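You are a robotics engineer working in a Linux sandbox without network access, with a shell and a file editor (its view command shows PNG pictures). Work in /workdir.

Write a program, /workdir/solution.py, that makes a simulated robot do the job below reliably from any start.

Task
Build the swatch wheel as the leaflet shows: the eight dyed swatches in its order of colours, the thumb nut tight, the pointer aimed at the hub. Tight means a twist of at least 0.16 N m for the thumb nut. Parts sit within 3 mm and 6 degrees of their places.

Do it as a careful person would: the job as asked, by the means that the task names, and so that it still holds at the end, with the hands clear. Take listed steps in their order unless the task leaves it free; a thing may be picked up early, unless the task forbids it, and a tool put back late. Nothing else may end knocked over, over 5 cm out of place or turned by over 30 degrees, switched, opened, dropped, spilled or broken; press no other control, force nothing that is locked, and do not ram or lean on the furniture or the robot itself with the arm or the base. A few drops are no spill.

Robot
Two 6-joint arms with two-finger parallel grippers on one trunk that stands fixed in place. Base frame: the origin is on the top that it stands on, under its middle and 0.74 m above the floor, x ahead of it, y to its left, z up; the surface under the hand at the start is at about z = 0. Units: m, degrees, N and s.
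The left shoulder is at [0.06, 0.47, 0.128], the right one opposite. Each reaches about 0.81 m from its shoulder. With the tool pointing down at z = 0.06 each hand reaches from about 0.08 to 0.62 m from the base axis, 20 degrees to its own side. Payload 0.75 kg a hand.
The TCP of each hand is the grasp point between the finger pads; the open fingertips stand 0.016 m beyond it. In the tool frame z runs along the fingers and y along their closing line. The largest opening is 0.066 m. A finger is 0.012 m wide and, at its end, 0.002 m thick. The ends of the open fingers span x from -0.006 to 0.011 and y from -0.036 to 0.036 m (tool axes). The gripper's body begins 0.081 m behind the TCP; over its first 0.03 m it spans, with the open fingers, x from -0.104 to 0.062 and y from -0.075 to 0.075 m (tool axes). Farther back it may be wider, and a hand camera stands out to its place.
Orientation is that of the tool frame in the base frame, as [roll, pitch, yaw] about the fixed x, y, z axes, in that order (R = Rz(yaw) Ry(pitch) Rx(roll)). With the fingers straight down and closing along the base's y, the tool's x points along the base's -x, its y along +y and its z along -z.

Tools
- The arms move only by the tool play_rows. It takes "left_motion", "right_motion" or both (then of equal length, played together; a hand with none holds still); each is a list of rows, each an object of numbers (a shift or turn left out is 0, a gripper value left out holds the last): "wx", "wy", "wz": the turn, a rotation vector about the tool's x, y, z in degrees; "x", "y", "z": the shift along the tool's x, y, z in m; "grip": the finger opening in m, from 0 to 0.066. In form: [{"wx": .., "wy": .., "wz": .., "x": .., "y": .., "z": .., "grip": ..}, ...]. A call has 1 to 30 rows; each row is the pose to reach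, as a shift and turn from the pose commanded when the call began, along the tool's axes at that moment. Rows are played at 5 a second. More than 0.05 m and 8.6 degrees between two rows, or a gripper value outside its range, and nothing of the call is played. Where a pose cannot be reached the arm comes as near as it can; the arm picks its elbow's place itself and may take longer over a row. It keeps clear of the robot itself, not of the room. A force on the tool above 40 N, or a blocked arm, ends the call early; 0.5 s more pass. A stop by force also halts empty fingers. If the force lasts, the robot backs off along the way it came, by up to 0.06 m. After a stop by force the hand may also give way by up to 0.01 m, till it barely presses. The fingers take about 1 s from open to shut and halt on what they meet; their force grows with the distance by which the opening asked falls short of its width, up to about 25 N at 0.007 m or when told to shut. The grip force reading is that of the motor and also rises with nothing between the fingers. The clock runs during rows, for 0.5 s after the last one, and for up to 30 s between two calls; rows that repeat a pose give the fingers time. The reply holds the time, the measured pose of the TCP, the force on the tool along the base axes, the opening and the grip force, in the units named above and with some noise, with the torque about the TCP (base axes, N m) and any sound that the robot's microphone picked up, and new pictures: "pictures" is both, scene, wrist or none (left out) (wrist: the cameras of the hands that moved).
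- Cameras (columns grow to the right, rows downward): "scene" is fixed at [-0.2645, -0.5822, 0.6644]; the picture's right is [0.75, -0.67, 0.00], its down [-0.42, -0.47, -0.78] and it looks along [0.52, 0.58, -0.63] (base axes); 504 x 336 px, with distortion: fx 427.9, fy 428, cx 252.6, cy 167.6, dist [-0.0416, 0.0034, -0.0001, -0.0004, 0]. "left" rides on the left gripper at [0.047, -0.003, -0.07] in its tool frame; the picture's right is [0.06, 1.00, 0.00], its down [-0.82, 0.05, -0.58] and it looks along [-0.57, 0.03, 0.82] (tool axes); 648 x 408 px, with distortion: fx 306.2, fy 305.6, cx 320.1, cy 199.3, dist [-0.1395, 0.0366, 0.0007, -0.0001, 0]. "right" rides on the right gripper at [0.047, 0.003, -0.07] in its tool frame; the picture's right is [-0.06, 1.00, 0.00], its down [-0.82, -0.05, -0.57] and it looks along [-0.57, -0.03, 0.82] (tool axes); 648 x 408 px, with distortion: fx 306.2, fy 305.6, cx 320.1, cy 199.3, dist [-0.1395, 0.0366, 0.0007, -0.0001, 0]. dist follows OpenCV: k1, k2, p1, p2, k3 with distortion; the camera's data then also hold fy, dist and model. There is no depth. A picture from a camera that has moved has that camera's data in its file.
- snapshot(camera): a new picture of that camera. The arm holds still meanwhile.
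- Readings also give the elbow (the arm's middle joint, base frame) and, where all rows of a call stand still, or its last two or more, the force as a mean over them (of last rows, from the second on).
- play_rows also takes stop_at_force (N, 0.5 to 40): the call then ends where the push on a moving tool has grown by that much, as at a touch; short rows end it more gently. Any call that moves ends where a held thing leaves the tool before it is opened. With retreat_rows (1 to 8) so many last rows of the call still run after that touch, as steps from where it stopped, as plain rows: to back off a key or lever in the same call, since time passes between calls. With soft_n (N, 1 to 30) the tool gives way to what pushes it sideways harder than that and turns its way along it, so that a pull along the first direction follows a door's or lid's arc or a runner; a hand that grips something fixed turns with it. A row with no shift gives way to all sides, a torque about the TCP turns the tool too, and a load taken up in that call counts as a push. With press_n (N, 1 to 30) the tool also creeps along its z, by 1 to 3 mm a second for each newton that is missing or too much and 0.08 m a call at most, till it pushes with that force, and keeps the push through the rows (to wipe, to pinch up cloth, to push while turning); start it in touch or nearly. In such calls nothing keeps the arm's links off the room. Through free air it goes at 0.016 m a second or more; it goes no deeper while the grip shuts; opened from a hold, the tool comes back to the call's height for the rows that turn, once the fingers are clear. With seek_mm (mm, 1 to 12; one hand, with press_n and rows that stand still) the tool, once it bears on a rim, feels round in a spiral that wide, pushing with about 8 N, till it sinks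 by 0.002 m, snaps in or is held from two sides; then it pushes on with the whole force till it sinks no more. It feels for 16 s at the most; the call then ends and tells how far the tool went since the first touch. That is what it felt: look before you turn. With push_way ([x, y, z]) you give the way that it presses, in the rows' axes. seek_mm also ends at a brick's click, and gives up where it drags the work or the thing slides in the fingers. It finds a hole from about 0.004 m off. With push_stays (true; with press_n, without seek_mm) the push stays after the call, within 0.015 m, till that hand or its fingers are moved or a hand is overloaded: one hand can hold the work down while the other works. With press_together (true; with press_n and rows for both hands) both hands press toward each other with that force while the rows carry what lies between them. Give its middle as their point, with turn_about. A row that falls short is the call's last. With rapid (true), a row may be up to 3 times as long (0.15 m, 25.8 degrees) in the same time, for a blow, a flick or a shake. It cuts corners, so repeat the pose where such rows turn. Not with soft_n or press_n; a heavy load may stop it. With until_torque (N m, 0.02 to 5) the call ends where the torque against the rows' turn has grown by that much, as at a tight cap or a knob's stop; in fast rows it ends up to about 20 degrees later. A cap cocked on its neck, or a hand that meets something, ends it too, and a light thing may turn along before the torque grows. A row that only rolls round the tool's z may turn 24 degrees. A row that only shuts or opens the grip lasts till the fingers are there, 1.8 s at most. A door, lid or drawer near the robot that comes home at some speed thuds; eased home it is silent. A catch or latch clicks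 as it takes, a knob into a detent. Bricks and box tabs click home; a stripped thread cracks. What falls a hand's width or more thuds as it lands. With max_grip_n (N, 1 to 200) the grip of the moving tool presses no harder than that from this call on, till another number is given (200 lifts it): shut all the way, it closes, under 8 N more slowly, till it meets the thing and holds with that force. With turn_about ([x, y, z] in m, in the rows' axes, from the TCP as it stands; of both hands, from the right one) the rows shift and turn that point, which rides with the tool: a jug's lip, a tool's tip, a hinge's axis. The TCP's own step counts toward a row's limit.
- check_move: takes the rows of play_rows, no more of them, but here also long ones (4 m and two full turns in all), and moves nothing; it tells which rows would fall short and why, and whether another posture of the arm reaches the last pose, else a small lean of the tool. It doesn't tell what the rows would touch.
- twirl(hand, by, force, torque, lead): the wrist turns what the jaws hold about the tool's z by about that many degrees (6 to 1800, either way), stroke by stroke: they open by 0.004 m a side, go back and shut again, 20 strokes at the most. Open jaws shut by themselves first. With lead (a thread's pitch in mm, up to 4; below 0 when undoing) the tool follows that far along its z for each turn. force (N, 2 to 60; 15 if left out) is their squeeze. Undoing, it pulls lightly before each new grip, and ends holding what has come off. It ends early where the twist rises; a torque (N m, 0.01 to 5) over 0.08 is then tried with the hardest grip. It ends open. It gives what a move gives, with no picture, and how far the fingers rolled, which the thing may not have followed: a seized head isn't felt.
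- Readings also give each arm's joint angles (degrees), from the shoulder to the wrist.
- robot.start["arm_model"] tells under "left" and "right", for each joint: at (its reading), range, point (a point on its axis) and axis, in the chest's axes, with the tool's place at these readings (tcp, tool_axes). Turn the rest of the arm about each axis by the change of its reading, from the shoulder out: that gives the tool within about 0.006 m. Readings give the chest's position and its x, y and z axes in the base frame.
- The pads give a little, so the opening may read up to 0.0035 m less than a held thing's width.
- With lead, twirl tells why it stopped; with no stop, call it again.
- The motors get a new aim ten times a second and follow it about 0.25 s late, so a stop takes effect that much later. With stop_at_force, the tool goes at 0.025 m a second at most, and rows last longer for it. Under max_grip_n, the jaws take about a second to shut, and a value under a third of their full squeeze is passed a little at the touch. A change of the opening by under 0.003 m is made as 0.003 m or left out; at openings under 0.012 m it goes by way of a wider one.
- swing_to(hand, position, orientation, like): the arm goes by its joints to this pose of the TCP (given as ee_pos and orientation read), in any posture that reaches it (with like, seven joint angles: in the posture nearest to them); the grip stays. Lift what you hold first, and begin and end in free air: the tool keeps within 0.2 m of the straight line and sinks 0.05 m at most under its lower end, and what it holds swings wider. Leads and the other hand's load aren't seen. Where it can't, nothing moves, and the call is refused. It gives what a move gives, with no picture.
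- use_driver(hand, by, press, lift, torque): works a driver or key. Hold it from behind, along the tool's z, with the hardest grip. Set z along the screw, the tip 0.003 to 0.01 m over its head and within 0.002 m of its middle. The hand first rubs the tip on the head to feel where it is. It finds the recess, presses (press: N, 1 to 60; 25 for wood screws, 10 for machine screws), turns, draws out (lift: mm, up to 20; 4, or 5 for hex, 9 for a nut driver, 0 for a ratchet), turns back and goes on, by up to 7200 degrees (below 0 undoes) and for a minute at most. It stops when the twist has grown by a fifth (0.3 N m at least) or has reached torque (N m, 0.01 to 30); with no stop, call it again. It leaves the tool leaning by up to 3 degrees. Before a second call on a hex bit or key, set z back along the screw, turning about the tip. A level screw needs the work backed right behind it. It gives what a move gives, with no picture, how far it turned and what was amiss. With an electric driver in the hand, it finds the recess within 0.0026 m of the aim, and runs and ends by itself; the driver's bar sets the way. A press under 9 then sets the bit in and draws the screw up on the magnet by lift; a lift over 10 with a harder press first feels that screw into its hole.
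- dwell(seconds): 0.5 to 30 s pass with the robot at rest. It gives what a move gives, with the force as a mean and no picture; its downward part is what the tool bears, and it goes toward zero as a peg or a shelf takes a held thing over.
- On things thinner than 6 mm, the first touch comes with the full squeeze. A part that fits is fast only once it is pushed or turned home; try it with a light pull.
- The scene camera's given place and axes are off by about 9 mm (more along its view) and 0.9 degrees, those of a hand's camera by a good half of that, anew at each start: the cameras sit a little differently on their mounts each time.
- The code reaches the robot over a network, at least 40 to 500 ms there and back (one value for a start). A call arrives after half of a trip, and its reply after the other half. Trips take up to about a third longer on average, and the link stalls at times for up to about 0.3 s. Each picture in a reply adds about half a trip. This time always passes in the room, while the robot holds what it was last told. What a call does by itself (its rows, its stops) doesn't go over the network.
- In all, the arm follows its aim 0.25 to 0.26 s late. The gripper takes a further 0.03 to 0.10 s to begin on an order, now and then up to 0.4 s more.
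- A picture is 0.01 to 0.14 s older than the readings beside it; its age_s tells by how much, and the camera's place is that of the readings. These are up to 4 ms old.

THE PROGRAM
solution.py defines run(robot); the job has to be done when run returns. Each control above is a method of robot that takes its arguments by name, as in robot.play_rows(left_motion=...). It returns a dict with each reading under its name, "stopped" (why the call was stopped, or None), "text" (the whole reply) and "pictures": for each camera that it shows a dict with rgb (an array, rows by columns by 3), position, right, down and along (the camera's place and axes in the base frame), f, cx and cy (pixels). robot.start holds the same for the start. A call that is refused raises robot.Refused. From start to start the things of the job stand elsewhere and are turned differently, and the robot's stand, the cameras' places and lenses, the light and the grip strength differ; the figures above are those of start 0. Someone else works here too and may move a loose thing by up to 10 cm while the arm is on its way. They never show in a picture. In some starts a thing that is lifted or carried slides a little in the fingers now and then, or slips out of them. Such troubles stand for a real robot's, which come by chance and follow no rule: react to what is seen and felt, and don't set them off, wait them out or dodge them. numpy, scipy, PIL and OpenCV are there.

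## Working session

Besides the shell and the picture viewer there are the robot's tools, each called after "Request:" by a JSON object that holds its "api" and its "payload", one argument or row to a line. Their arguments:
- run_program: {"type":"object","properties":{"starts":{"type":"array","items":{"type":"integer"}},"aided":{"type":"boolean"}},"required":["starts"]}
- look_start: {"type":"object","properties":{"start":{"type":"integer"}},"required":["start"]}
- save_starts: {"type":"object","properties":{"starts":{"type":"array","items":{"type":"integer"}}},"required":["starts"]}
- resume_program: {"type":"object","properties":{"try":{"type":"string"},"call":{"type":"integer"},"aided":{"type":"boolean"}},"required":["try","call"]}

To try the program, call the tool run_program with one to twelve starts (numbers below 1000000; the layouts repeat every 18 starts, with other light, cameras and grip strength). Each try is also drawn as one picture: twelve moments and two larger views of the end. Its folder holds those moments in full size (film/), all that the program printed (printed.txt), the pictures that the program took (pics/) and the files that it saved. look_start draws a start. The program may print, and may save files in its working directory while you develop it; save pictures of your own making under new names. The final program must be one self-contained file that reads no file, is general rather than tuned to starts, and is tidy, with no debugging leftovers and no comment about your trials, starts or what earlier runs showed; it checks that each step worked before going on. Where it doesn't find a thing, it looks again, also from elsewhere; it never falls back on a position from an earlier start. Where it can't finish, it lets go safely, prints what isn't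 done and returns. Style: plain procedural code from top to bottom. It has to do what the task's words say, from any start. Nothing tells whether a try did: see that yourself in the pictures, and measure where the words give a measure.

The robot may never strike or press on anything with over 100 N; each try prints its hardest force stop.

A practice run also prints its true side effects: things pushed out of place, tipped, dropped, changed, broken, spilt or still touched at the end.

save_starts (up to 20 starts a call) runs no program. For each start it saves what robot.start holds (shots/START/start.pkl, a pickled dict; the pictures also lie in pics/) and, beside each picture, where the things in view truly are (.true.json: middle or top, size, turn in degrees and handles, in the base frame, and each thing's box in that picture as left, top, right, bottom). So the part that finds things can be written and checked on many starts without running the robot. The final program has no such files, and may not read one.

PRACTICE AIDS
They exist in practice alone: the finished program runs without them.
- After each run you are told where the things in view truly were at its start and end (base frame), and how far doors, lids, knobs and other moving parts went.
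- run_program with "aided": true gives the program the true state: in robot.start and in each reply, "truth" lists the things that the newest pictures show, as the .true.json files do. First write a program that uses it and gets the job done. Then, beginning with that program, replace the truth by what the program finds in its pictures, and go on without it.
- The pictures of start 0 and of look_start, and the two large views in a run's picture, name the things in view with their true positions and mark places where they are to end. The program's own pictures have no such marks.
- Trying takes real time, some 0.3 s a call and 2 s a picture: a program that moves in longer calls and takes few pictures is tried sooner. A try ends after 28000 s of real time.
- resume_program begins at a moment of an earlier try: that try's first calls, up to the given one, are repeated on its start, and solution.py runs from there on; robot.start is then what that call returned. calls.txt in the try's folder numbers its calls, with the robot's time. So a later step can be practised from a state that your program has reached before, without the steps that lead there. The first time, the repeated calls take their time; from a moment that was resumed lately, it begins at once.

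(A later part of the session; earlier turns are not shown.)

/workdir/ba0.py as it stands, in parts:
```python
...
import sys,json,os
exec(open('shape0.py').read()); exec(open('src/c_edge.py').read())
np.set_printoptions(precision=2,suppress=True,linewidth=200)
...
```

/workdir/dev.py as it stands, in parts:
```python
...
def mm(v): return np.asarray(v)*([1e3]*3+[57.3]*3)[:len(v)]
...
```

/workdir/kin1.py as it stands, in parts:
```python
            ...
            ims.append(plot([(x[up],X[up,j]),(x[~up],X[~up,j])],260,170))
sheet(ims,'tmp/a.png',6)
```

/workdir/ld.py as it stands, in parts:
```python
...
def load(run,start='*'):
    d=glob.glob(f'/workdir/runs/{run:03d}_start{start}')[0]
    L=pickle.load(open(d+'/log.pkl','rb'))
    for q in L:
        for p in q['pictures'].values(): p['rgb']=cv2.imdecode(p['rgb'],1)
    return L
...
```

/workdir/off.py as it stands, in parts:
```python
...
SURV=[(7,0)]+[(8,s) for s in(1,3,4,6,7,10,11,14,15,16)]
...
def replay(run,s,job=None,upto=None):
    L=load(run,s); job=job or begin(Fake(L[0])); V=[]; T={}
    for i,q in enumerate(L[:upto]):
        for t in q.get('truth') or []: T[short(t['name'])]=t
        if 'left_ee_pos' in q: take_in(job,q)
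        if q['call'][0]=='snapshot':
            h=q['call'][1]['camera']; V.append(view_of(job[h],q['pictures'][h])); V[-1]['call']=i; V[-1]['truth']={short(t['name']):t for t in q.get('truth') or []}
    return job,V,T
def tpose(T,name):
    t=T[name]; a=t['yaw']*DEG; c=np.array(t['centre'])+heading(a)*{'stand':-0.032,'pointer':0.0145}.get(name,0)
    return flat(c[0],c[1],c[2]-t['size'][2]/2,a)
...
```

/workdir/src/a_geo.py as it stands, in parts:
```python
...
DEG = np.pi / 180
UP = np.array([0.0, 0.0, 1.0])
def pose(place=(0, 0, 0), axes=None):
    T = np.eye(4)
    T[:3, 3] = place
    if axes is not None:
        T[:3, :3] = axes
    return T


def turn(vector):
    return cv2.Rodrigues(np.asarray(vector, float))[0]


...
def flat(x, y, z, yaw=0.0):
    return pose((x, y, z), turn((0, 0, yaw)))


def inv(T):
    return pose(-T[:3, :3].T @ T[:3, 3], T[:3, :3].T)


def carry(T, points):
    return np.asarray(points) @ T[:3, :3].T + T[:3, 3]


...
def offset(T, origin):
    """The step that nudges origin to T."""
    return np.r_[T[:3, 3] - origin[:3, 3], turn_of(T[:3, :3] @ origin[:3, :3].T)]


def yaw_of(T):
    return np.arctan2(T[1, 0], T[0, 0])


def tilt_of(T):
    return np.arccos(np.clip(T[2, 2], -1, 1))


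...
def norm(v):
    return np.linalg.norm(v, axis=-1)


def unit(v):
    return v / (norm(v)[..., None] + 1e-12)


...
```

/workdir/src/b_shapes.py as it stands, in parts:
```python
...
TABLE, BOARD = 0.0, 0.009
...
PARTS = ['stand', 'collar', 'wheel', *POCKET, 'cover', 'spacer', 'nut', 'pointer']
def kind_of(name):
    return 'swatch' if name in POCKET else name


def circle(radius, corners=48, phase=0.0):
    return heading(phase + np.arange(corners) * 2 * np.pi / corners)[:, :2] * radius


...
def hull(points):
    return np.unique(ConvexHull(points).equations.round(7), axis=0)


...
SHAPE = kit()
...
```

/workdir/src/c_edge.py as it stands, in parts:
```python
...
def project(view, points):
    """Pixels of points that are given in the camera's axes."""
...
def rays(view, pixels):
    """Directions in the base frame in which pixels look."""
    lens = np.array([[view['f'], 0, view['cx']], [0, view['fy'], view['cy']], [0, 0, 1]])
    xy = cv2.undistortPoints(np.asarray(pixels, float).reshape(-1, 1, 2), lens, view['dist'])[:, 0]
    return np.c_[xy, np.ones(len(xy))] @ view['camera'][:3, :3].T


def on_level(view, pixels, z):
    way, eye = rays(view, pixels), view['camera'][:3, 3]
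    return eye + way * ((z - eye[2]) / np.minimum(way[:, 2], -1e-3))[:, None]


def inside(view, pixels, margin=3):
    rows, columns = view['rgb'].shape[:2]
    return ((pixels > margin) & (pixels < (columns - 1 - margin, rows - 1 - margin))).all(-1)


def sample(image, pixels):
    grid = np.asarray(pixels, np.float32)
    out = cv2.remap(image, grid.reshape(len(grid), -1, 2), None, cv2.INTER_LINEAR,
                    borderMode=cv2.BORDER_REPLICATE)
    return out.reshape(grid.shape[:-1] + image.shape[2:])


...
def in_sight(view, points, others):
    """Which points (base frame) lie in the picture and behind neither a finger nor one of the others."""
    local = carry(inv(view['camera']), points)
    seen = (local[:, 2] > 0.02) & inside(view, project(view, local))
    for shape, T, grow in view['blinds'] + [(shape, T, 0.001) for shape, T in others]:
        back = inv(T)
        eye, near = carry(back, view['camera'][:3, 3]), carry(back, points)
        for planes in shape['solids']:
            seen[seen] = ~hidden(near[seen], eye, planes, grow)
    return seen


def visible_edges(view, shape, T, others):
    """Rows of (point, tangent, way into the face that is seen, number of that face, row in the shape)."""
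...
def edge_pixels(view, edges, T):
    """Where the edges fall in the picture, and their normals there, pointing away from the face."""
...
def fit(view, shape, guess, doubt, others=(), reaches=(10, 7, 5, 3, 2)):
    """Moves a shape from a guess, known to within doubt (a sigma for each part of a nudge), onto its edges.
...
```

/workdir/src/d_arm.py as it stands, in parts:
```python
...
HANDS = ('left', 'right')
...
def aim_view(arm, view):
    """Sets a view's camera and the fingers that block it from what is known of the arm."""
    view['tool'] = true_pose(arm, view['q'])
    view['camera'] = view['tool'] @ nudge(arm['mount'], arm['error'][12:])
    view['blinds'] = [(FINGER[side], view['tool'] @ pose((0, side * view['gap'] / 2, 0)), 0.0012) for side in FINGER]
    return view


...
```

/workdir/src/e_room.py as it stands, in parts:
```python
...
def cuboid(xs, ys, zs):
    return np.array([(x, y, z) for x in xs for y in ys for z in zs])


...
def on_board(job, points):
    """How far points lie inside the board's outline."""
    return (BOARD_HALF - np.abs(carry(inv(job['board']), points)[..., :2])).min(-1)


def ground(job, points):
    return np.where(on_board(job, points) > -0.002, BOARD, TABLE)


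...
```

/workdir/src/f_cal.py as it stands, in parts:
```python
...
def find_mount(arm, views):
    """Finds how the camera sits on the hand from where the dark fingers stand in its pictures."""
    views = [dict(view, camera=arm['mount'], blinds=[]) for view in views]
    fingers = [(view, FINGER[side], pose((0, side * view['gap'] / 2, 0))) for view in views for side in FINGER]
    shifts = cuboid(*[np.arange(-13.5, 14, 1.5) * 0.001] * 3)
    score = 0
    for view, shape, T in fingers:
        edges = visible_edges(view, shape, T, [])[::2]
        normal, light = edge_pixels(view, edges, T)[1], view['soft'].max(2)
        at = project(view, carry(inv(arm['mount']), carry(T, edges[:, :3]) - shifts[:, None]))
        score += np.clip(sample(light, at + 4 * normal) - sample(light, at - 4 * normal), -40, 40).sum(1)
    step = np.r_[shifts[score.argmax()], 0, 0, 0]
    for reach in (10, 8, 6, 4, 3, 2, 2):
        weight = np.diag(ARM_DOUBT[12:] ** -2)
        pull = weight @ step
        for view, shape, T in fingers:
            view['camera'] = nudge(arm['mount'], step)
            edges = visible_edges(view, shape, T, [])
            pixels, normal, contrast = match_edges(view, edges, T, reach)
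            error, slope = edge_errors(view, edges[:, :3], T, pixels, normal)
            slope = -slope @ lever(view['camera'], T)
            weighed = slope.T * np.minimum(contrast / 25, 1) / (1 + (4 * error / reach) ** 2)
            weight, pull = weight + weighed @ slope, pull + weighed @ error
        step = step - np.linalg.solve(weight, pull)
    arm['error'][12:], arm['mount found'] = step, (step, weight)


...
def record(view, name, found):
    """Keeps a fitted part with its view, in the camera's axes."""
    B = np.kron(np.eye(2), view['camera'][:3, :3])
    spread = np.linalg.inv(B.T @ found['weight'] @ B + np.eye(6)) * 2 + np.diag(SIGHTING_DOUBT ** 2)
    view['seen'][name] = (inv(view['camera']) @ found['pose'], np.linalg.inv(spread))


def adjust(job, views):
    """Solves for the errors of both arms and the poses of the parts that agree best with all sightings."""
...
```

```bash
cd /workdir && cat > src/g_find.py <<'E'
# ---------------------------------------------------------------- finding the parts

CELL = 0.0025
FIELD = np.stack(np.meshgrid(np.arange(0.03, 0.63, CELL), np.arange(-0.6, 0.62, CELL), [0.0], indexing='ij'), -1)[:, :, 0]
SIDES = [turn((np.pi / 2, 0, 0)), turn((-np.pi / 2, 0, 0)), turn((0, np.pi / 2, 0))]


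def study(job, view):
    """Adds to a view which pixels the fingers leave free, its colours against the board's, and its edges by direction."""
    if 'tint' in view:
        return
    rows, columns = view['rgb'].shape[:2]
    grid = np.stack(np.meshgrid(np.arange(1.5, columns, 4), np.arange(1.5, rows, 4)), -1)
    points = view['camera'][:3, 3] + 0.2 * rays(view, grid)
    free = cv2.erode(in_sight(view, points, []).reshape(grid.shape[:2]).astype(np.uint8), np.ones((3, 3)))
    view['free'] = cv2.resize(free, (columns, rows), interpolation=cv2.INTER_NEAREST).astype(np.float32)
    spots = carry(job['board'], cuboid(np.arange(-0.09, 0.1, 0.01), np.arange(-0.37, 0.38, 0.01), (BOARD,)))
    spots = spots[norm(spots - view['camera'][:3, 3]) < 0.5]
    spots = spots[in_sight(view, spots, others_than(job))]
    arm = job[view['hand']]
    if len(spots) > 60 or 'grey' not in arm:
        colours = sample(view['soft'], pixels_of(view, spots)[:, None])[:, 0]
        arm['grey'] = np.median(colours[np.ptp(colours, axis=1) <= np.median(np.ptp(colours, axis=1))], 0)
    view['tint'] = np.log((view['soft'] + 15) / (arm['grey'] + 15)).astype(np.float32)
    smooth = cv2.GaussianBlur(view['soft'], (0, 0), 1.0)
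    across, down = cv2.Sobel(smooth, -1, 1, 0) / 8, cv2.Sobel(smooth, -1, 0, 1) / 8
    slopes = np.array([norm(across * np.cos(a) + down * np.sin(a)) for a in np.arange(8) * np.pi / 8])
    slopes = np.maximum(slopes - np.roll(slopes, 4, 0), 0)
    view['slopes'] = np.array([cv2.GaussianBlur(cv2.dilate(s / (s + 4) * view['free'], np.ones((3, 3))), (0, 0), 1.0)
                               for s in slopes.astype(np.float32)])


def pixels_of(view, points):
    return project(view, carry(inv(view['camera']), points))


def others_than(job, *names):
    return [(SHAPE[kind_of(name)], T) for name, T in job['at'].items() if name not in names]


def from_above(view, image, z):
    """An image laid out over the field at a height, and which cells it shows."""
    local = carry(inv(view['camera']), FIELD + z * UP)
    pixels = project(view, local)
    shown = (local[..., 2] > 0.03) & (norm(local) < 0.55) & inside(view, pixels) & (sample(view['free'], pixels) > 0.5)
    return sample(image, pixels), shown


def best_places(view, shape, places, turns, others):
    """For each way that a shape may be turned, the one among the places where its edges show best, with a score."""
    out = []
    for T in turns:
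        middle = pose(np.median(places, 0)) @ T
        edges = visible_edges(dict(view, blinds=[], margin=-200), shape, middle, others)
        if len(edges) < 12:
            continue
        edges = edges[::1 + len(edges) // 90]
        normal = edge_pixels(view, edges, middle)[1]
        way = np.round(np.arctan2(normal[:, 1], normal[:, 0]) / (np.pi / 8)).astype(int) % 8
        pixels = pixels_of(view, places[:, None] + carry(T, edges[:, :3]))
        x, y = np.clip(pixels.round().astype(int), 0, np.array(view['free'].shape[::-1]) - 1).transpose(2, 0, 1)
        score = view['slopes'][way, y, x].sum(1) / (view['free'][y, x].sum(1) + 0.3 * len(edges))
        out.append((score.max(), pose(places[score.argmax()]) @ T))
    return sorted(out, key=lambda item: -item[0])


E
python3 - <<'E'
s=open('src/c_edge.py').read()
s=s.replace("seen = (local[:, 2] > 0.02) & inside(view, project(view, local))","seen = (local[:, 2] > 0.02) & inside(view, project(view, local), view.get('margin', 3))")
open('src/c_edge.py','w').write(s)
E
cat > t2.py <<'E'
exec(open('off.py').read())
LOOSE=[.012]*3+[6*DEG]*3
def seek_stand(job,v):
    study(job,v); tint,shown=from_above(v,v['tint'],BOARD+.016)
    m=(shown&(tint.mean(-1)<-.2)&(np.ptp(tint,axis=-1)<.3)).astype('f4')
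    k=cv2.getStructuringElement(cv2.MORPH_ELLIPSE,(49,49)).astype('f4'); sc=cv2.filter2D(m,-1,k/k.sum())*(on_board(job,FIELD)>0.0)
    c=FIELD.reshape(-1,3)[sc.argmax()]
    P=c+cuboid(*[np.arange(-.03,.031,.003)]*2,[0]); eye=v['camera'][:3,3]
    P=np.vstack([eye+(P+BOARD*UP-eye)*s for s in(.92,.96,1,1.04,1.08)])
    B=best_places(v,SHAPE['stand'],P,[flat(0,0,0,a) for a in np.arange(0,360,6)*DEG],[])
    F=[fit(v,SHAPE['stand'],T,LOOSE,(),(10,8,6,4,3,2,2)) for _,T in B[:3]]
    return max(F,key=lambda f:f['share']*f['count'])
OUT={}
for run,s in SURV:
    job,V,T=replay(run,s); t=time.time(); msg=[]
    for h in HANDS:
        W=[v for v in V if v['hand']==h]; find_mount(job[h],W)
    for v in V: aim_view(job[v['hand']],v)
    for i in(0,3,4,5,11,14,15):
        f=seek_stand(job,V[i]); record(V[i],'stand',f); job['at'].setdefault('stand',f['pose']); msg.append(f"{f['share']:.2f}/{yaw_of(f['pose'])/DEG:.0f}")
    adjust(job,V); print(s,msg,mm(offset(job['at']['stand'],tpose(T,'stand'))),f'{time.time()-t:.1f}s')
    G=job['at']['stand']@inv(tpose(T,'stand')); G=flat(*(job['at']['stand'][:3,3]-tpose(T,'stand')[:3,3])[:2],0)
    for n in PARTS[1:]:
        if T[n]['tilt']<1: job['at'][n]=G@tpose(T,n); job['level']|={n} if abs(job['at'][n][2,3]-BOARD)<.003 else set()
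    for it in range(3):
        for v in V:
            v['seen']={}
            for n,X in job['at'].items():
                if norm(X[:3,3]-v['camera'][:3,3])>.45: continue
                f=fit(v,SHAPE[kind_of(n)],X,[.003]*3+[1.5*DEG]*3,others_than(job,n),(8,5,3,2) if it<2 else (3,2))
                if f['share']>.55 and f['count']>30: record(v,n,f); v.setdefault('share',{})[n]=f['share']
        adjust(job,V)
    E=np.array([job['at'][n][:3,3]-tpose(T,n)[:3,3] for n in job['at']])*1e3
    print('   err',E.mean(0),E.std(0),{n:np.mean([v['share'][n] for v in V if n in v['seen']] or [0]).round(2).item() for n in job['at']})
    OUT[s]=({h:{k:job[h][k] for k in('error','mount found')} for h in HANDS},job['at'])
pickle.dump(OUT,open('tmp/t2.pkl','wb'))
E
time python3 t2.py
```

```text
0 ['0.81/-89', '0.83/-88', '0.75/-87', '0.84/-89', '0.84/-91', '0.73/-14', '0.71/-90'] [ 1.77 -1.24  0.51 -0.09  0.03  0.33] 7.4s
   err [1.75 2.05 0.  ] [0.95 0.39 0.3 ] {'stand': 0.84, 'collar': 0.8, 'wheel': 0.83, 'yellow': 0.81, 'red': 0.97, 'pink': 0.9, 'purple': 0.98, 'blue': 0.8, 'teal': 0.93, 'cover': 0.89, 'spacer': 0.93, 'nut': 0.88, 'pointer': 0.81}
1 ['0.85/-91', '0.76/-112', '0.71/-89', '0.87/-91', '0.84/-92', '0.88/-93', '0.85/-93'] [ 1.99 -4.01  0.5  -0.04 -0.01  0.01] 7.3s
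   err [ 0.07 -1.65 -0.03] [1.37 0.71 0.29] {'stand': 0.87, 'collar': 0.87, 'wheel': 0.75, 'green': 0.9, 'yellow': 0.84, 'orange': 0.92, 'red': 0.91, 'pink': 0.9, 'purple': 0.95, 'blue': 0.93, 'teal': 0.95, 'cover': 0.88, 'spacer': 0.93, 'nut': 0.91, 'pointer': 0.9}
3 ['0.83/-89', '0.87/-89', '0.73/-88', '0.89/-89', '0.93/-92', '0.86/-92', '0.87/-96'] [ 7.99 -3.28  0.5  -0.02  0.01  0.14] 7.4s
   err [ 6.59 -1.93  0.04] [1.5  0.89 0.26] {'stand': 0.89, 'wheel': 0.72, 'green': 0.96, 'yellow': 0.8, 'orange': 0.95, 'red': 0.92, 'pink': 0.91, 'purple': 0.96, 'blue': 0.91, 'teal': 0.94, 'cover': 0.89, 'spacer': 0.93, 'nut': 0.94}
4 ['0.63/-88', '0.89/-142', '0.75/-85', '0.86/-88', '0.94/-88', '0.76/-82', '0.76/-87'] [-2.87 -3.9   0.5  -0.03 -0.    1.43] 7.3s
   err [-5.34  1.73  0.  ] [0.9  0.35 0.3 ] {'stand': 0.89, 'wheel': 0.77, 'yellow': 0.91, 'orange': 0.91, 'red': 0.97, 'purple': 0.97, 'blue': 0.96, 'teal': 0.96, 'cover': 0.91, 'spacer': 0.96, 'nut': 0.9, 'pointer': 0.89}
6 ['0.86/90', '0.86/90', '0.65/88', '0.82/90', '0.86/87', '0.90/86', '0.83/86'] [ 2.72 -5.13  0.5  -0.05  0.   -0.49] 7.5s
   err [-1.76 -3.51  0.  ] [2.5  1.24 0.3 ] {'stand': 0.87, 'collar': 0.76, 'wheel': 0.75, 'green': 0.97, 'yellow': 0.93, 'orange': 0.96, 'red': 0.97, 'pink': 0.94, 'purple': 0.99, 'blue': 0.95, 'teal': 0.95, 'cover': 0.91, 'spacer': 0.95, 'nut': 0.89}
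7 ['0.65/-94', '0.88/-93', '0.86/-93', '0.86/-93', '0.95/-88', '0.91/-89', '0.94/-89'] [-1.02 -0.89  0.51  0.01 -0.    0.25] 7.6s
   err [-1.36  0.07  0.04] [0.61 0.33 0.27] {'stand': 0.9, 'collar': 0.77, 'wheel': 0.72, 'green': 0.98, 'yellow': 0.95, 'orange': 0.92, 'red': 0.92, 'purple': 0.98, 'blue': 0.92, 'teal': 0.95, 'cover': 0.91, 'spacer': 0.95, 'nut': 0.91}
10 ['0.70/-89', '0.60/-111', '0.66/-86', '0.89/-87', '0.88/-91', '0.90/-92', '0.88/-92'] [-6.53 -4.14  0.49 -0.04  0.02 -0.1 ] 7.5s
   err [-3.83  0.13 -0.1 ] [0.45 0.3  0.53] {'stand': 0.87, 'wheel': 0.74, 'green': 0.95, 'yellow': 0.85, 'orange': 0.94, 'red': 0.94, 'pink': 0.87, 'purple': 1.0, 'blue': 0.91, 'teal': 0.96, 'cover': 0.88, 'spacer': 0.91, 'nut': 0.91}
11 ['0.76/-88', '0.89/-87', '0.73/114', '0.87/-87', '0.93/-87', '0.82/-67', '0.81/-87'] [ 1.45 -2.56  0.5  -0.04  0.01  0.36] 7.2s
   err [ 1.81  0.62 -0.05] [0.29 0.33 0.38] {'stand': 0.89, 'wheel': 0.75, 'green': 0.97, 'yellow': 0.89, 'orange': 0.95, 'red': 0.91, 'pink': 0.9, 'blue': 0.95, 'teal': 0.94, 'cover': 0.91, 'spacer': 0.92, 'nut': 0.91, 'pointer': 0.66}
14 ['0.73/-89', '0.84/-88', '0.74/-86', '0.84/-85', '0.89/-89', '0.86/-89', '0.72/-88'] [ 3.74 -1.02  0.5  -0.09  0.    1.47] 7.3s
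   err [5.56 3.73 0.  ] [1.82 0.91 0.28] {'stand': 0.86, 'wheel': 0.75, 'green': 1.0, 'yellow': 0.84, 'orange': 0.91, 'red': 0.97, 'pink': 0.9, 'blue': 0.92, 'teal': 0.95, 'cover': 0.89, 'spacer': 0.94, 'nut': 0.9, 'pointer': 0.79}
15 ['0.85/-92', '0.89/-113', '0.73/-91', '0.97/-92', '0.88/-87', '0.87/-88', '0.85/154'] [-2.43 -4.86  0.49 -0.05 -0.05  0.02] 7.7s
   err [-3.86 -1.84  0.04] [0.38 0.17 0.25] {'stand': 0.88, 'collar': 0.8, 'wheel': 0.76, 'green': 0.97, 'yellow': 0.86, 'red': 0.96, 'pink': 0.9, 'purple': 0.95, 'blue': 0.91, 'teal': 0.94, 'cover': 0.91, 'spacer': 0.93, 'nut': 0.86}
16 ['0.85/-94', '0.83/-117', '0.84/-94', '0.92/-95', '0.94/-90', '0.88/-91', '0.93/-91'] [ 3.78 -2.94  0.51 -0.02  0.01 -0.61] 7.4s
   err [-0.23 -2.35  0.02] [0.72 0.52 0.25] {'stand': 0.9, 'collar': 0.77, 'wheel': 0.72, 'green': 0.99, 'yellow': 0.93, 'red': 0.91, 'pink': 0.89, 'purple': 0.99, 'blue': 0.92, 'teal': 0.98, 'cover': 0.89, 'spacer': 0.92, 'nut': 0.94}
real	2m19.569s
user	2m19.800s
sys	0m0.533s
```

```bash
cd /workdir && cat >> off.py <<'E'
def calibrated(run,s):
    job,V,T=replay(run,s); A,at=pickle.load(open('/workdir/tmp/t2.pkl','rb'))[s]
    for h in HANDS: job[h].update(A[h])
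    for v in V: aim_view(job[v['hand']],v)
    names=[n for n in at if n!='stand']
    X=np.array([tpose(T,n)[:2,3] for n in names]); Y=np.array([at[n][:2,3] for n in names]); x,y=X-X.mean(0),Y-Y.mean(0)
    a=np.arctan2((x[:,0]*y[:,1]-x[:,1]*y[:,0]).sum(),(x*y).sum()); G=flat(*Y.mean(0),0,a)@flat(*-X.mean(0),0)
    job['at']=dict(at); b=T['board']; job['board']=G@flat(*b['centre'][:2],0,(b['yaw']+90)*DEG)
    return job,V,T,G
E
cat > t3.py <<'E'
exec(open('off.py').read())
D={}; GR=[]
for run,s in SURV:
    job,V,T,G=calibrated(run,s)
    for v in V:
        if v['gap']<.06: continue
        study(job,v); GR.append((s,v['hand'],job[v['hand']]['grey']))
        for n,X in job['at'].items():
            if norm(X[:3,3]-v['camera'][:3,3])>.45: continue
            k=kind_of(n); H=SHAPE[k]['height']
            P={'stand':np.c_[circle(.04,12),[.016]*12],'wheel':np.c_[circle(.06,8,0),[.007]*8],'cover':np.c_[circle(.03,12),[.005]*12],'swatch':np.c_[circle(.012,12),[H]*12],'collar':np.c_[circle(.013,12),[H]*12],'nut':np.c_[circle(.01,12),[H]*12],'spacer':np.c_[circle(.008,12),[H]*12],'pointer':np.c_[circle(.003,12)-(.005,0),[H]*12]}[k]
            P=carry(X,P); ok=in_sight(v,P,others_than(job,n))
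            if ok.mean()>.7: D.setdefault(n,[]).append(np.median(sample(v['tint'],pixels_of(v,P[ok])[:,None])[:,0],0))
            if n=='pointer':
                e=unit((v['camera'][:3,3]-X[:3,3])*(1,1,0)); P=X[:3,3]+e*.007+np.arange(.01,.04,.004)[:,None]*UP; ok=in_sight(v,P,others_than(job,n))
                if ok.mean()>.7: D.setdefault('post',[]).append(np.median(sample(v['tint'],pixels_of(v,P[ok])[:,None])[:,0],0))
        P=carry(job['board'],cuboid([-.2,-.18],np.arange(-.3,.3,.02),[0])); ok=in_sight(v,P,others_than(job))&(norm(P-v['camera'][:3,3])<.45)
        if ok.sum()>8: D.setdefault('table',[]).append(np.median(sample(v['tint'],pixels_of(v,P[ok])[:,None])[:,0],0))
pickle.dump(D,open('tmp/t3.pkl','wb'))
for s in (0,1,3,4,6): 
  for h in HANDS: a=np.array([g for t,hh,g in GR if t==s and hh==h]); print(s,h,a.mean(0),a.mean(1).min().round(),a.mean(1).max().round(),(a/a.mean(1)[:,None]).std(0)*100)
im=np.full((900,1800,3),255,'u1')
for n,a in D.items():
    a=np.array(a); b=a.mean(1); u=(a[:,0]-a[:,2])/2**.5; w=(2*a[:,1]-a[:,0]-a[:,2])/6**.5; hue=np.arctan2(w,u)/DEG; sat=np.hypot(u,w)
    print(f'{n:8s}',len(a),'bright',np.percentile(b,[0,10,50,90,100]),'hue',np.percentile(hue,[0,10,50,90,100]).round(),'sat',np.percentile(sat,[0,10,50,90,100]))
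    col=np.clip(np.exp(np.median(a,0))*140-15,0,230)[::-1].tolist()
    for x,y,z in zip(u,w,b): cv2.circle(im,(int(400+x*280),int(450-y*280)),2,col,-1); cv2.circle(im,(int(1300+x*280),int(450-z*400)),2,col,-1)
    cv2.putText(im,n,(int(400+np.median(u)*280),int(450-np.median(w)*280)),0,.5,(0,0,0)); cv2.putText(im,n,(int(1300+np.median(u)*280),int(450-np.median(b)*400)),0,.5,(0,0,0))
cv2.imwrite('tmp/a.png',im[130:850])
E
time python3 t3.py
```

```text
0 left [132.58 135.55 134.58] 119.0 147.0 [0.35 0.22 0.36]
0 right [140.37 143.68 140.22] 129.0 149.0 [0.24 0.25 0.34]
1 left [144.7  143.55 137.78] 129.0 157.0 [0.62 0.18 0.53]
1 right [135.53 135.3  131.21] 115.0 156.0 [0.4  0.12 0.46]
3 left [169.54 166.38 155.33] 148.0 177.0 [0.45 0.16 0.36]
3 right [169.04 166.08 159.26] 156.0 176.0 [0.58 0.15 0.53]
4 left [157.37 153.36 152.37] 140.0 167.0 [0.23 0.1  0.26]
4 right [150.51 152.97 156.33] 137.0 169.0 [0.67 0.57 1.04]
6 left [158.01 156.68 154.79] 142.0 168.0 [0.33 0.11 0.29]
6 right [145.62 144.84 142.03] 137.0 159.0 [0.32 0.12 0.37]
stand    103 bright [-0.54 -0.5  -0.44 -0.35 -0.28] hue [-27. -19. -15. -11.  -7.] sat [0.04 0.07 0.08 0.09 0.11]
teal     57 bright [-0.36 -0.22 -0.12 -0.08 -0.01] hue [149. 150. 150. 150. 152.] sat [0.72 0.73 0.84 0.9  0.95]
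spacer   81 bright [-0.78 -0.73 -0.65 -0.51 -0.42] hue [-36. -14. -10.  -5.   3.] sat [0.03 0.06 0.07 0.09 0.13]
nut      66 bright [-0.51 -0.41 -0.29 -0.08  0.35] hue [16. 16. 17. 18. 28.] sat [0.28 0.94 0.99 1.   1.02]
table    119 bright [-0.05  0.03  0.1   0.17  0.29] hue [ 1.  3.  5.  6. 13.] sat [0.28 0.32 0.35 0.38 0.4 ]
blue     84 bright [-0.34 -0.26 -0.19 -0.14 -0.05] hue [-175. -174. -173. -172. -171.] sat [0.57 0.6  0.64 0.68 0.71]
cover    66 bright [-0.65 -0.56 -0.46 -0.38 -0.33] hue [-7. -5. -3. -1.  0.] sat [0.34 0.37 0.43 0.47 0.5 ]
collar   28 bright [0.34 0.36 0.43 0.5  0.52] hue [-155. -142.   10.   28.   32.] sat [0.   0.02 0.05 0.1  0.12]
wheel    20 bright [0.08 0.08 0.12 0.17 0.18] hue [5. 5. 6. 7. 7.] sat [0.32 0.33 0.37 0.39 0.42]
yellow   45 bright [-0.17  0.01  0.17  0.22  0.25] hue [23. 23. 25. 29. 30.] sat [0.41 0.6  0.76 1.19 1.29]
red      57 bright [-0.64 -0.5  -0.4  -0.31 -0.25] hue [-28. -26. -26. -25. -25.] sat [0.79 0.94 1.03 1.06 1.07]
purple   20 bright [-0.3  -0.22 -0.16 -0.06 -0.  ] hue [-110. -110. -107. -106. -105.] sat [0.47 0.5  0.54 0.55 0.56]
pink     27 bright [0.02 0.08 0.17 0.23 0.25] hue [-66. -63. -61. -60. -59.] sat [0.36 0.44 0.5  0.54 0.55]
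pointer  15 bright [-0.43 -0.38 -0.24  0.27  0.35] hue [17. 17. 18. 21. 28.] sat [0.36 0.59 0.93 1.   1.  ]
post     17 bright [-0.66 -0.54 -0.34 -0.19 -0.13] hue [3. 3. 5. 7. 8.] sat [0.36 0.39 0.42 0.46 0.51]
orange   31 bright [-0.29 -0.2  -0.07  0.04  0.1 ] hue [4. 5. 6. 7. 9.] sat [0.5  0.63 0.87 1.1  1.12]
green    22 bright [-0.45 -0.39 -0.3  -0.22 -0.17] hue [70. 71. 72. 73. 74.] sat [0.54 0.55 0.58 0.61 0.62]
real	0m18.470s
user	0m18.270s
sys	0m0.416s
```

View /workdir/tmp/a.png

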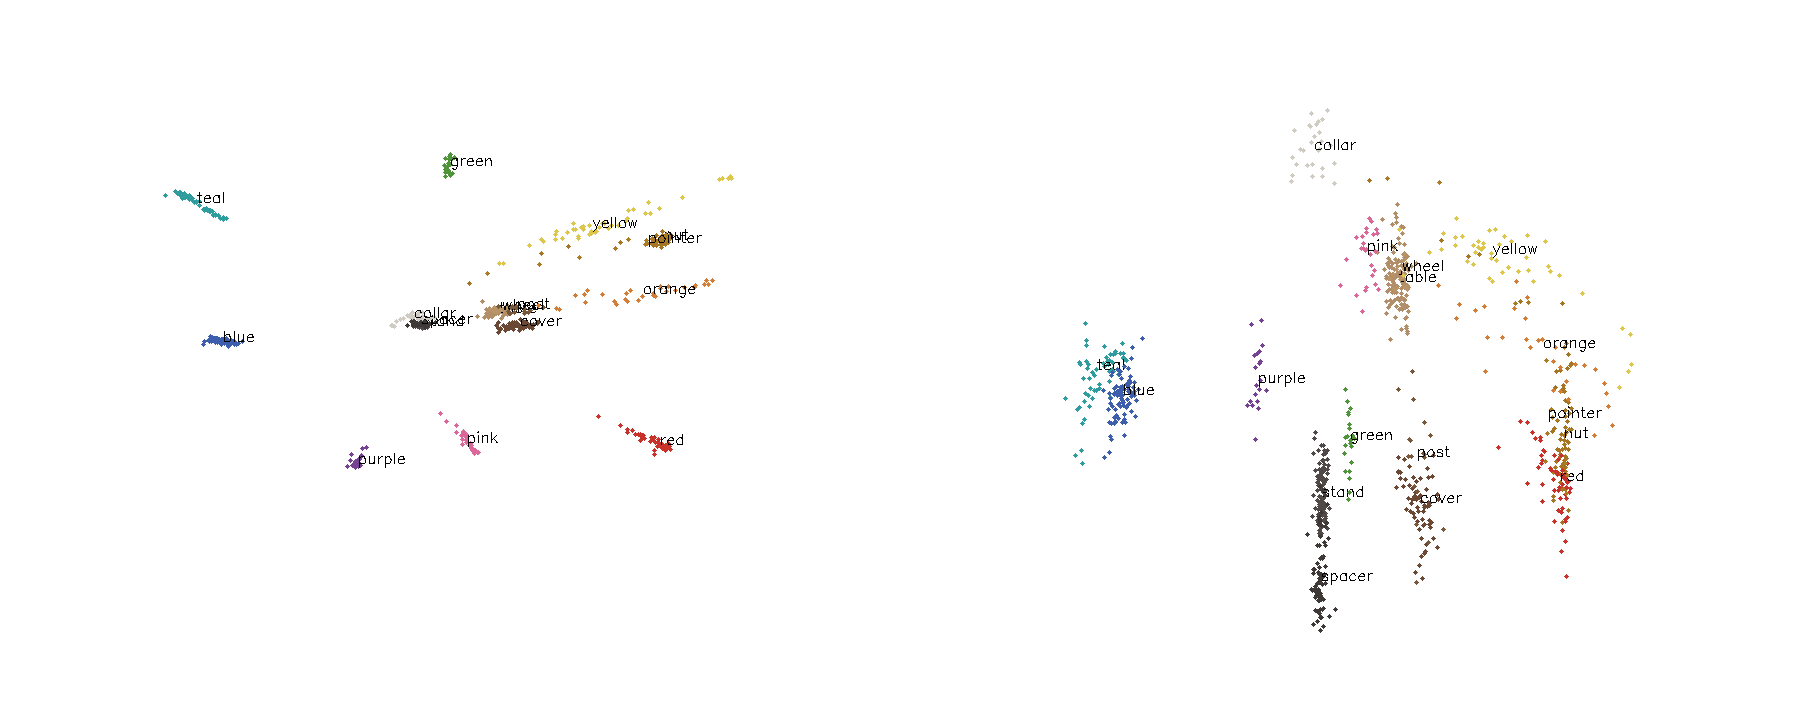

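```bash
cd /workdir && python3 - <<'E'
exec(open('off.py').read())
for run,s in SURV:
    job,V,T=replay(run,s)
    b=T['board']; l=T['leaflet']; print(s,np.subtract(l['centre'],b['centre']).round(3).tolist(),l['size'],l['yaw'],b['yaw'],{k:v for k,v in T['pointer'].items() if k not in('name','box')})
print(T.keys())
E
cat > src/g_find.py <<'E'
# ---------------------------------------------------------------- finding the parts

# Ranges of hue (degrees), saturation and brightness, each taken against the grey of the board.
COLOUR = {'stand': (-180, 180, 0, 0.2, -2, -0.18), 'spacer': (-180, 180, 0, 0.25, -2, -0.28),
          'collar': (-180, 180, 0, 0.2, 0.18, 2), 'board': (-180, 180, 0, 0.1, -0.2, 0.2),
          'cover': (-14, 4, 0.25, 0.65, -2, -0.15), 'wheel': (-3, 16, 0.2, 0.55, -0.3, 2),
          'nut': (12, 36, 0.22, 2, -2, 2), 'pointer': (12, 36, 0.3, 2, -2, 2),
          'green': (50, 100, 0.3, 2, -2, 2), 'yellow': (17, 40, 0.3, 2, -0.4, 2), 'orange': (-4, 14, 0.45, 2, -0.5, 2),
          'red': (-40, -14, 0.5, 2, -2, 2), 'pink': (-80, -45, 0.22, 2, -2, 2), 'purple': (-135, -88, 0.3, 2, -2, 2),
          'blue': (-195, -150, 0.3, 2, -2, 2), 'teal': (125, 162, 0.35, 2, -2, 2)}
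# A point of each shape where its colour shows, and the turn that brings the shape back onto itself.
MARK = {'stand': (0.04, 0, 0.016), 'collar': (0.012, 0, 0.02), 'wheel': (0.05, 0, 0.007), 'swatch': (0, 0, 0.017),
        'cover': (0.012, 0, 0.017), 'spacer': (0.007, 0, 0.009), 'nut': (0.01, 0, 0.016), 'pointer': (-0.015, 0, 0.066)}
PERIOD = {'stand': 360, 'wheel': 45, 'swatch': 360, 'pointer': 360}
LEAFLET = {'solids': [hull(np.r_[cuboid((0.165, 0.5), (-0.26, 0.3), (0,)), cuboid((0.305, 0.5), (-0.26, 0.3), (0.28,))])]}
LOOSE = np.array([0.006] * 3 + [12 * DEG] * 3)


def pixels_of(view, points):
    return project(view, carry(inv(view['camera']), points))


def others_than(job, *names):
    return [(SHAPE[kind_of(name)], T) for name, T in job['at'].items() if name not in names]


def study(job, view):
    """Adds to a view which pixels the fingers leave free, its colours, and its edges in eight directions."""
    if 'free' in view:
        return
    rows, columns = view['rgb'].shape[:2]
    grid = np.stack(np.meshgrid(np.arange(1.5, columns, 4), np.arange(1.5, rows, 4)), -1)
    free = in_sight(view, view['camera'][:3, 3] + 0.2 * rays(view, grid), []).reshape(grid.shape[:2])
    view['free'] = cv2.resize(cv2.erode(free.astype(np.uint8), np.ones((3, 3))), (columns, rows)).astype(bool)
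    arm = job[view['hand']]
    spots = carry(job['board'], cuboid(np.arange(-0.09, 0.1, 0.01), np.arange(-0.37, 0.38, 0.01), (BOARD,)))
    spots = spots[in_sight(view, spots, others_than(job)) & (norm(spots - view['camera'][:3, 3]) < 0.5)]
    if len(spots) > 60 or 'grey' not in arm:
        colours = sample(view['soft'], pixels_of(view, spots)[:, None])[:, 0]
        tinge = np.ptp(colours, axis=1) / colours.mean(1)
        arm['grey'] = np.percentile(colours[tinge <= np.percentile(tinge, 60)], 60, axis=0)
    red, green, blue = np.log((view['soft'] + 15) / (arm['grey'] + 15)).astype(np.float32).transpose(2, 0, 1)
    warm, leafy = (red - blue) / 2 ** 0.5, (2 * green - red - blue) / 6 ** 0.5
    view['tint'] = np.arctan2(leafy, warm) / DEG, np.hypot(warm, leafy), (red + green + blue) / 3
    smooth = cv2.GaussianBlur(view['soft'], (0, 0), 1.0)
    across, down = cv2.Sobel(smooth, -1, 1, 0) / 8, cv2.Sobel(smooth, -1, 0, 1) / 8
    slopes = np.array([norm(across * np.cos(a) + down * np.sin(a)) for a in np.arange(8) * np.pi / 8], np.float32)
    slopes = np.maximum(slopes - np.roll(slopes, 4, 0), 0) * view['free']
    view['slopes'] = np.array([cv2.GaussianBlur(cv2.dilate(s / (s + 4), np.ones((3, 3))), (0, 0), 1.0) for s in slopes])


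def coloured(view, name):
    hue, saturation, light = view['tint']
    h0, h1, s0, s1, l0, l1 = COLOUR[name]
    return view['free'] & ((hue - h0) % 360 <= h1 - h0) & (saturation >= s0) & (saturation < s1) & (light > l0) & (light < l1)


def find_board(job, views):
    """Lays the board's outline where it has most grey within it and most wood round it."""
    cell = 0.0025
    field = np.stack(np.meshgrid(np.arange(0, 0.7, cell), np.arange(-0.7, 0.7, cell), [BOARD], indexing='ij'), -1)[:, :, 0]
    votes = np.zeros(field.shape[:2])
    for view in views:
        study(job, view)
        local = carry(inv(view['camera']), field)
        pixels = project(view, local)
        vote = sample(coloured(view, 'board').astype(np.float32) - coloured(view, 'wheel'), pixels)
        votes += vote * (inside(view, pixels) & (local[..., 2] > 0.05) & (norm(local) < 0.55))
    span = np.stack(np.meshgrid(np.arange(-100, 101), np.arange(-200, 201), [0], indexing='ij'), -1)[:, :, 0] * cell
    best = -np.inf
    for yaw in np.arange(-10, 10.1, 0.5) * DEG:
        depth = on_board({'board': flat(0, 0, 0, yaw)}, span)
        score = cv2.filter2D(np.clip(votes, -1, 1), -1, np.sign(depth) * (depth > -0.02), borderType=cv2.BORDER_CONSTANT)
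        if score.max() > best:
            best, job['board'] = score.max(), flat(*field.reshape(-1, 3)[score.argmax(), :2], 0, yaw)


def resting_ways(kind):
    """The ways in which a shape may lie on a level top at z = 0."""
    faces = [np.eye(3)]
    if kind == 'pointer':
        faces += [turn((np.pi / 2, 0, 0)), turn((-np.pi / 2, 0, 0)), turn((0, np.pi / 2, 0))]
    yaws = np.arange(0, PERIOD.get(kind, 1), 5 if kind in ('stand', 'wheel') else 10) * DEG
    return [flat(0, 0, -(SHAPE[kind]['corners'] @ face[2]).min(), yaw) @ pose(axes=face) for face in faces for yaw in yaws]


def best_place(view, shape, places, way):
    """The one among the places where the edges of a shape, turned that way, show best; with a score."""
    middle = pose(np.median(places, 0)) @ way
    edges = visible_edges(dict(view, blinds=[], margin=-300), shape, middle, [])
    if len(edges) < 12:
        return 0.0, middle
    edges = edges[::1 + len(edges) // 90]
    normal = edge_pixels(view, edges, middle)[1]
    direction = np.round(np.arctan2(normal[:, 1], normal[:, 0]) / (np.pi / 8)).astype(int) % 8
    pixels = pixels_of(view, places[:, None] + carry(way, edges[:, :3])).round().astype(int)
    x, y = np.clip(pixels, 0, np.array(view['free'].shape[::-1]) - 1).transpose(2, 0, 1)
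    score = view['slopes'][direction, y, x].sum(1) / (view['free'][y, x].sum(1) + 0.3 * len(edges))
    return score.max(), pose(places[score.argmax()]) @ way


def seek(job, view, name, heights=None):
    """Looks for a part anywhere in a view; gives the best fit, or None."""
    study(job, view)
    kind, eye = kind_of(name), view['camera'][:3, 3]
    shape, others = SHAPE[kind], others_than(job, name)
    count, labels, boxes, _ = cv2.connectedComponentsWithStats(
        cv2.morphologyEx(coloured(view, name).astype(np.uint8), cv2.MORPH_OPEN, np.ones((2, 2))))
    guesses, patches = [], 0
    for label in 1 + np.argsort(-boxes[1:, 4])[:25]:
        stride = 2 if boxes[label, 4] < 2500 else 3 if boxes[label, 4] < 20000 else 4
        pixels = np.argwhere(labels[::stride, ::stride] == label)[:, ::-1] * stride
        if len(pixels) < 8 or patches == 4:
            break
        spots = on_level(view, pixels, BOARD + min(MARK[kind][2], 0.02))
        near = (norm(spots - eye) < 0.5) & (on_board(job, spots) > (-0.03 if kind in ('stand', 'wheel') else -0.2))
        near[near] = in_sight(view, spots[near], others + [(LEAFLET, job['board'])])
        if near.sum() < max(8, 0.1 * len(pixels)):
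            continue
        patches += 1
        for way in resting_ways(kind):
            mark = carry(way, MARK[kind])
            for height in heights or [np.median(ground(job, on_level(view, pixels[near], BOARD + mark[2]) - mark))]:
                guesses.append(best_place(view, shape, on_level(view, pixels[near], height + mark[2]) - mark, way))
    guesses.sort(key=lambda guess: -guess[0])
    fits = [fit(view, shape, T, LOOSE, others, (8, 6, 5, 4, 3, 2, 2)) for score, T in guesses[:5] if score > 0.15]
    return max(fits, key=lambda found: found['share'] * found['count'] / (found['count'] + 30), default=None)


E
cat > t4.py <<'E'
exec(open('off.py').read())
R=[]
for run,s in SURV[int(sys.argv[1])::2]:
    job,V,T,G=calibrated(run,s); V=[v for v in V if v['gap']>.06]
    B=job['board']; job['board']=flat(.31,.04,0); at=job['at']; job['at']={'stand':at['stand']}; t=time.time()
    find_board(job,V); print(s,'board',mm(offset(job['board'],B)),f'{time.time()-t:.1f}')
    for n in PARTS[1:]:
        t=time.time(); X=G@tpose(T,n); c=carry(G,T[n]['centre']); out=[]
        for i,v in enumerate(V):
            f=seek(job,v,n)
            if f is None: continue
            P=f['pose']; cs=SHAPE[kind_of(n)]['corners']; m=carry(P,(cs.min(0)+cs.max(0))/2); d=norm((m-c)[:2])
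            R.append((s,n,i,f['share'],f['count'],d,tilt_of(P)/DEG-T[n]['tilt'],m[2]-c[2],T[n]['tilt'],P))
        job['at'][n]=at.get(n,X) if T[n]['tilt']<30 else flat(0,0,-1)
        r=[x for x in R if x[:2]==(s,n)]
        print(f"  {n:8s} t{T[n]['tilt']:.0f} {time.time()-t:.1f}s good",' '.join(f'{x[3]:.2f}/{x[4]}' for x in sorted(r,key=lambda x:-x[3]) if x[5]<.006)[:60],' BAD',' '.join(f'{x[3]:.2f}/{x[4]}/{x[5]*1e3:.0f}' for x in sorted(r,key=lambda x:-x[3]) if x[5]>=.006 and x[3]>.6)[:60],flush=True)
pickle.dump(R,open(f'tmp/t4_{sys.argv[1]}.pkl','wb'))
E
export OMP_NUM_THREADS=1 OPENBLAS_NUM_THREADS=1; (python3 t4.py 0 > tmp/o0.txt 2>&1 &) ; timeout 550 python3 t4.py 1 > tmp/o1.txt 2>&1; head -45 tmp/o1.txt
```

```text
0 [0.274, 0.07, 0.128] [0.42, 0.193, 0.265] -90.0 -90.0 {'centre': [0.489, -0.34, 0.043], 'size': [0.043, 0.014, 0.067], 'yaw': -38.0, 'tilt': 0, 'foot_top_z': [0.009, 0.076]}
1 [0.281, 0.002, 0.128] [0.42, 0.193, 0.265] -90.0 -90.0 {'centre': [0.445, -0.391, 0.043], 'size': [0.043, 0.014, 0.067], 'yaw': 178.0, 'tilt': 0, 'foot_top_z': [0.009, 0.076]}
1 board [-0.95 -0.86  0.    0.    0.   -0.14] 2.5
  collar   t0 0.4s good 0.96/85 0.94/107 0.92/106 0.92/78 0.70/90 0.66/29  BAD 
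  wheel    t0 5.3s good 0.80/587 0.74/626  BAD 
  green    t0 0.4s good 0.91/109 0.90/101  BAD 
  yellow   t0 1.6s good 1.00/66 0.86/109 0.82/95 0.69/121 0.65/125  BAD 0.94/109/6
  orange   t0 2.7s good 0.94/109 0.94/109 0.93/109 0.91/104 0.89/83  BAD 0.69/98/550 0.67/67/555 0.65/99/419
  red      t0 1.4s good 1.00/102 0.99/100 0.96/101 0.93/125 0.88/113  BAD 0.65/46/9 0.61/107/26
  pink     t0 0.7s good 0.98/52 0.90/82 0.81/70  BAD 
  purple   t0 1.0s good 1.00/43 1.00/66 0.94/109 0.94/100  BAD 0.62/37/22
  blue     t0 1.8s good 1.00/42 1.00/97 0.94/109 0.94/109 0.93/109 0.92/101 0.88/99   BAD 
  teal     t0 1.7s good 0.96/95 0.94/116 0.94/109 0.93/99 0.91/116 0.88/81  BAD 0.68/56/10
  cover    t0 1.7s good 0.92/203 0.91/206 0.90/159 0.90/207 0.89/175 0.88/206 0.88/1  BAD 0.65/141/450
  spacer   t0 1.6s good 0.95/99 0.94/66 0.92/97 0.89/96 0.88/85 0.78/86 0.68/95 0.67  BAD 0.65/31/271
  nut      t0 0.6s good 0.97/67 0.96/103 0.96/103 0.94/103 0.94/103 0.92/79 0.91/102  BAD 0.63/83/17
  pointer  t0 5.9s good 0.99/122 0.93/123 0.88/162 0.77/141  BAD 0.66/88/282 0.61/61/122
4 board [-1.8  -1.69  0.    0.    0.    0.27] 2.1
  collar   t24 0.5s good 0.97/90 0.96/106 0.92/106 0.91/104 0.89/106  BAD 0.96/95/11 0.95/107/8 0.92/107/7 0.91/107/8
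  wheel    t0 5.4s good 0.75/704  BAD 
  green    t13 0.3s good 0.97/109 0.83/101  BAD 
  yellow   t0 2.1s good 1.00/32 0.96/109 0.96/113 0.92/109 0.89/109 0.88/109 0.80/91  BAD 0.67/102/176
  orange   t0 2.4s good 1.00/102 0.91/116 0.90/101 0.87/109  BAD 0.73/66/558 0.71/97/552 0.68/84/554
  red      t0 1.3s good 1.00/83 1.00/100 1.00/85 0.98/54 0.97/109 0.97/115 0.96/109   BAD 
  pink     t22 0.7s good 0.97/96 0.91/102 0.89/107  BAD 
  purple   t0 0.7s good 1.00/66 0.95/109 0.95/102 0.94/109  BAD 
  blue     t0 1.4s good 1.00/102 0.99/102 0.96/102 0.96/116 0.95/108 0.94/94 0.90/58  BAD 
  teal     t0 1.6s good 1.00/88 1.00/61 1.00/51 0.98/95 0.96/109 0.95/109 0.82/56 0.  BAD 
  cover    t0 1.6s good 0.95/167 0.92/206 0.92/201 0.91/169 0.89/207 0.88/203 0.86/2  BAD 
  spacer   t0 1.7s good 0.98/99 0.97/98 0.96/99 0.93/85 0.93/83 0.80/84 0.72/96  BAD 0.72/87/6 0.70/56/6 0.66/41/252 0.65/34/250
  nut      t0 0.7s good 0.97/103 0.94/102 0.94/99 0.92/102 0.88/102 0.80/100 0.79/10  BAD 
  pointer  t0 7.2s good 0.99/67 0.97/123 0.92/121 0.85/148 0.78/162  BAD 0.69/87/92 0.68/124/253 0.64/22/320 0.63/138/306
7 board [-1.4   1.93  0.    0.    0.   -0.14] 2.3
  collar   t0 0.3s good 0.87/106 0.84/94 0.79/106 0.77/106 0.76/105 0.75/105  BAD 
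  wheel    t0 5.7s good 0.79/309 0.73/716 0.51/595  BAD 
  green    t0 0.7s good 1.00/89 1.00/102 0.94/78  BAD 
  yellow   t0 2.1s good 1.00/48 0.99/102 0.99/93 0.99/81 0.91/89 0.90/71 0.88/107  BAD 
  orange   t0 2.6s good 0.94/101 0.94/95 0.91/85 0.87/110  BAD 0.86/74/331 0.77/78/544 0.71/102/503 0.65/74/582
  red      t0 1.5s good 1.00/63 1.00/83 1.00/102 0.95/109 0.95/116 0.94/109 0.94/52   BAD 
  pink     t15 0.7s good 1.00/66 0.96/76 0.80/92  BAD 
  purple   t0 0.8s good 1.00/66 0.97/40 0.95/109 0.95/116 0.94/109  BAD 
  blue     t0 1.8s good 1.00/49 0.97/116 0.96/109 0.96/77 0.95/109 0.94/109 0.94/109  BAD 
  teal     t0 1.4s good 1.00/66 1.00/47 0.96/109 0.96/78 0.95/99 0.94/109 0.93/69 0.  BAD 
  cover    t0 1.5s good 0.92/206 0.90/201 0.90/169 0.90/207 0.87/205 0.86/203 0.85/1  BAD 
  spacer   t0 1.7s good 0.97/99 0.96/98 0.68/95 0.68/97  BAD 0.67/39/238 0.66/96/8
  nut      t0 0.7s good 0.99/103 0.96/102 0.96/102 0.93/102 0.92/101 0.90/102 0.88/1  BAD 
  pointer  t90 6.8s good   BAD 0.84/99/10 0.79/58/134 0.74/131/129 0.73/124/18 0.69/99/12Traceback (most recent call last):
  File "<stdin>", line 4, in <module>
KeyError: 'leaflet'
```

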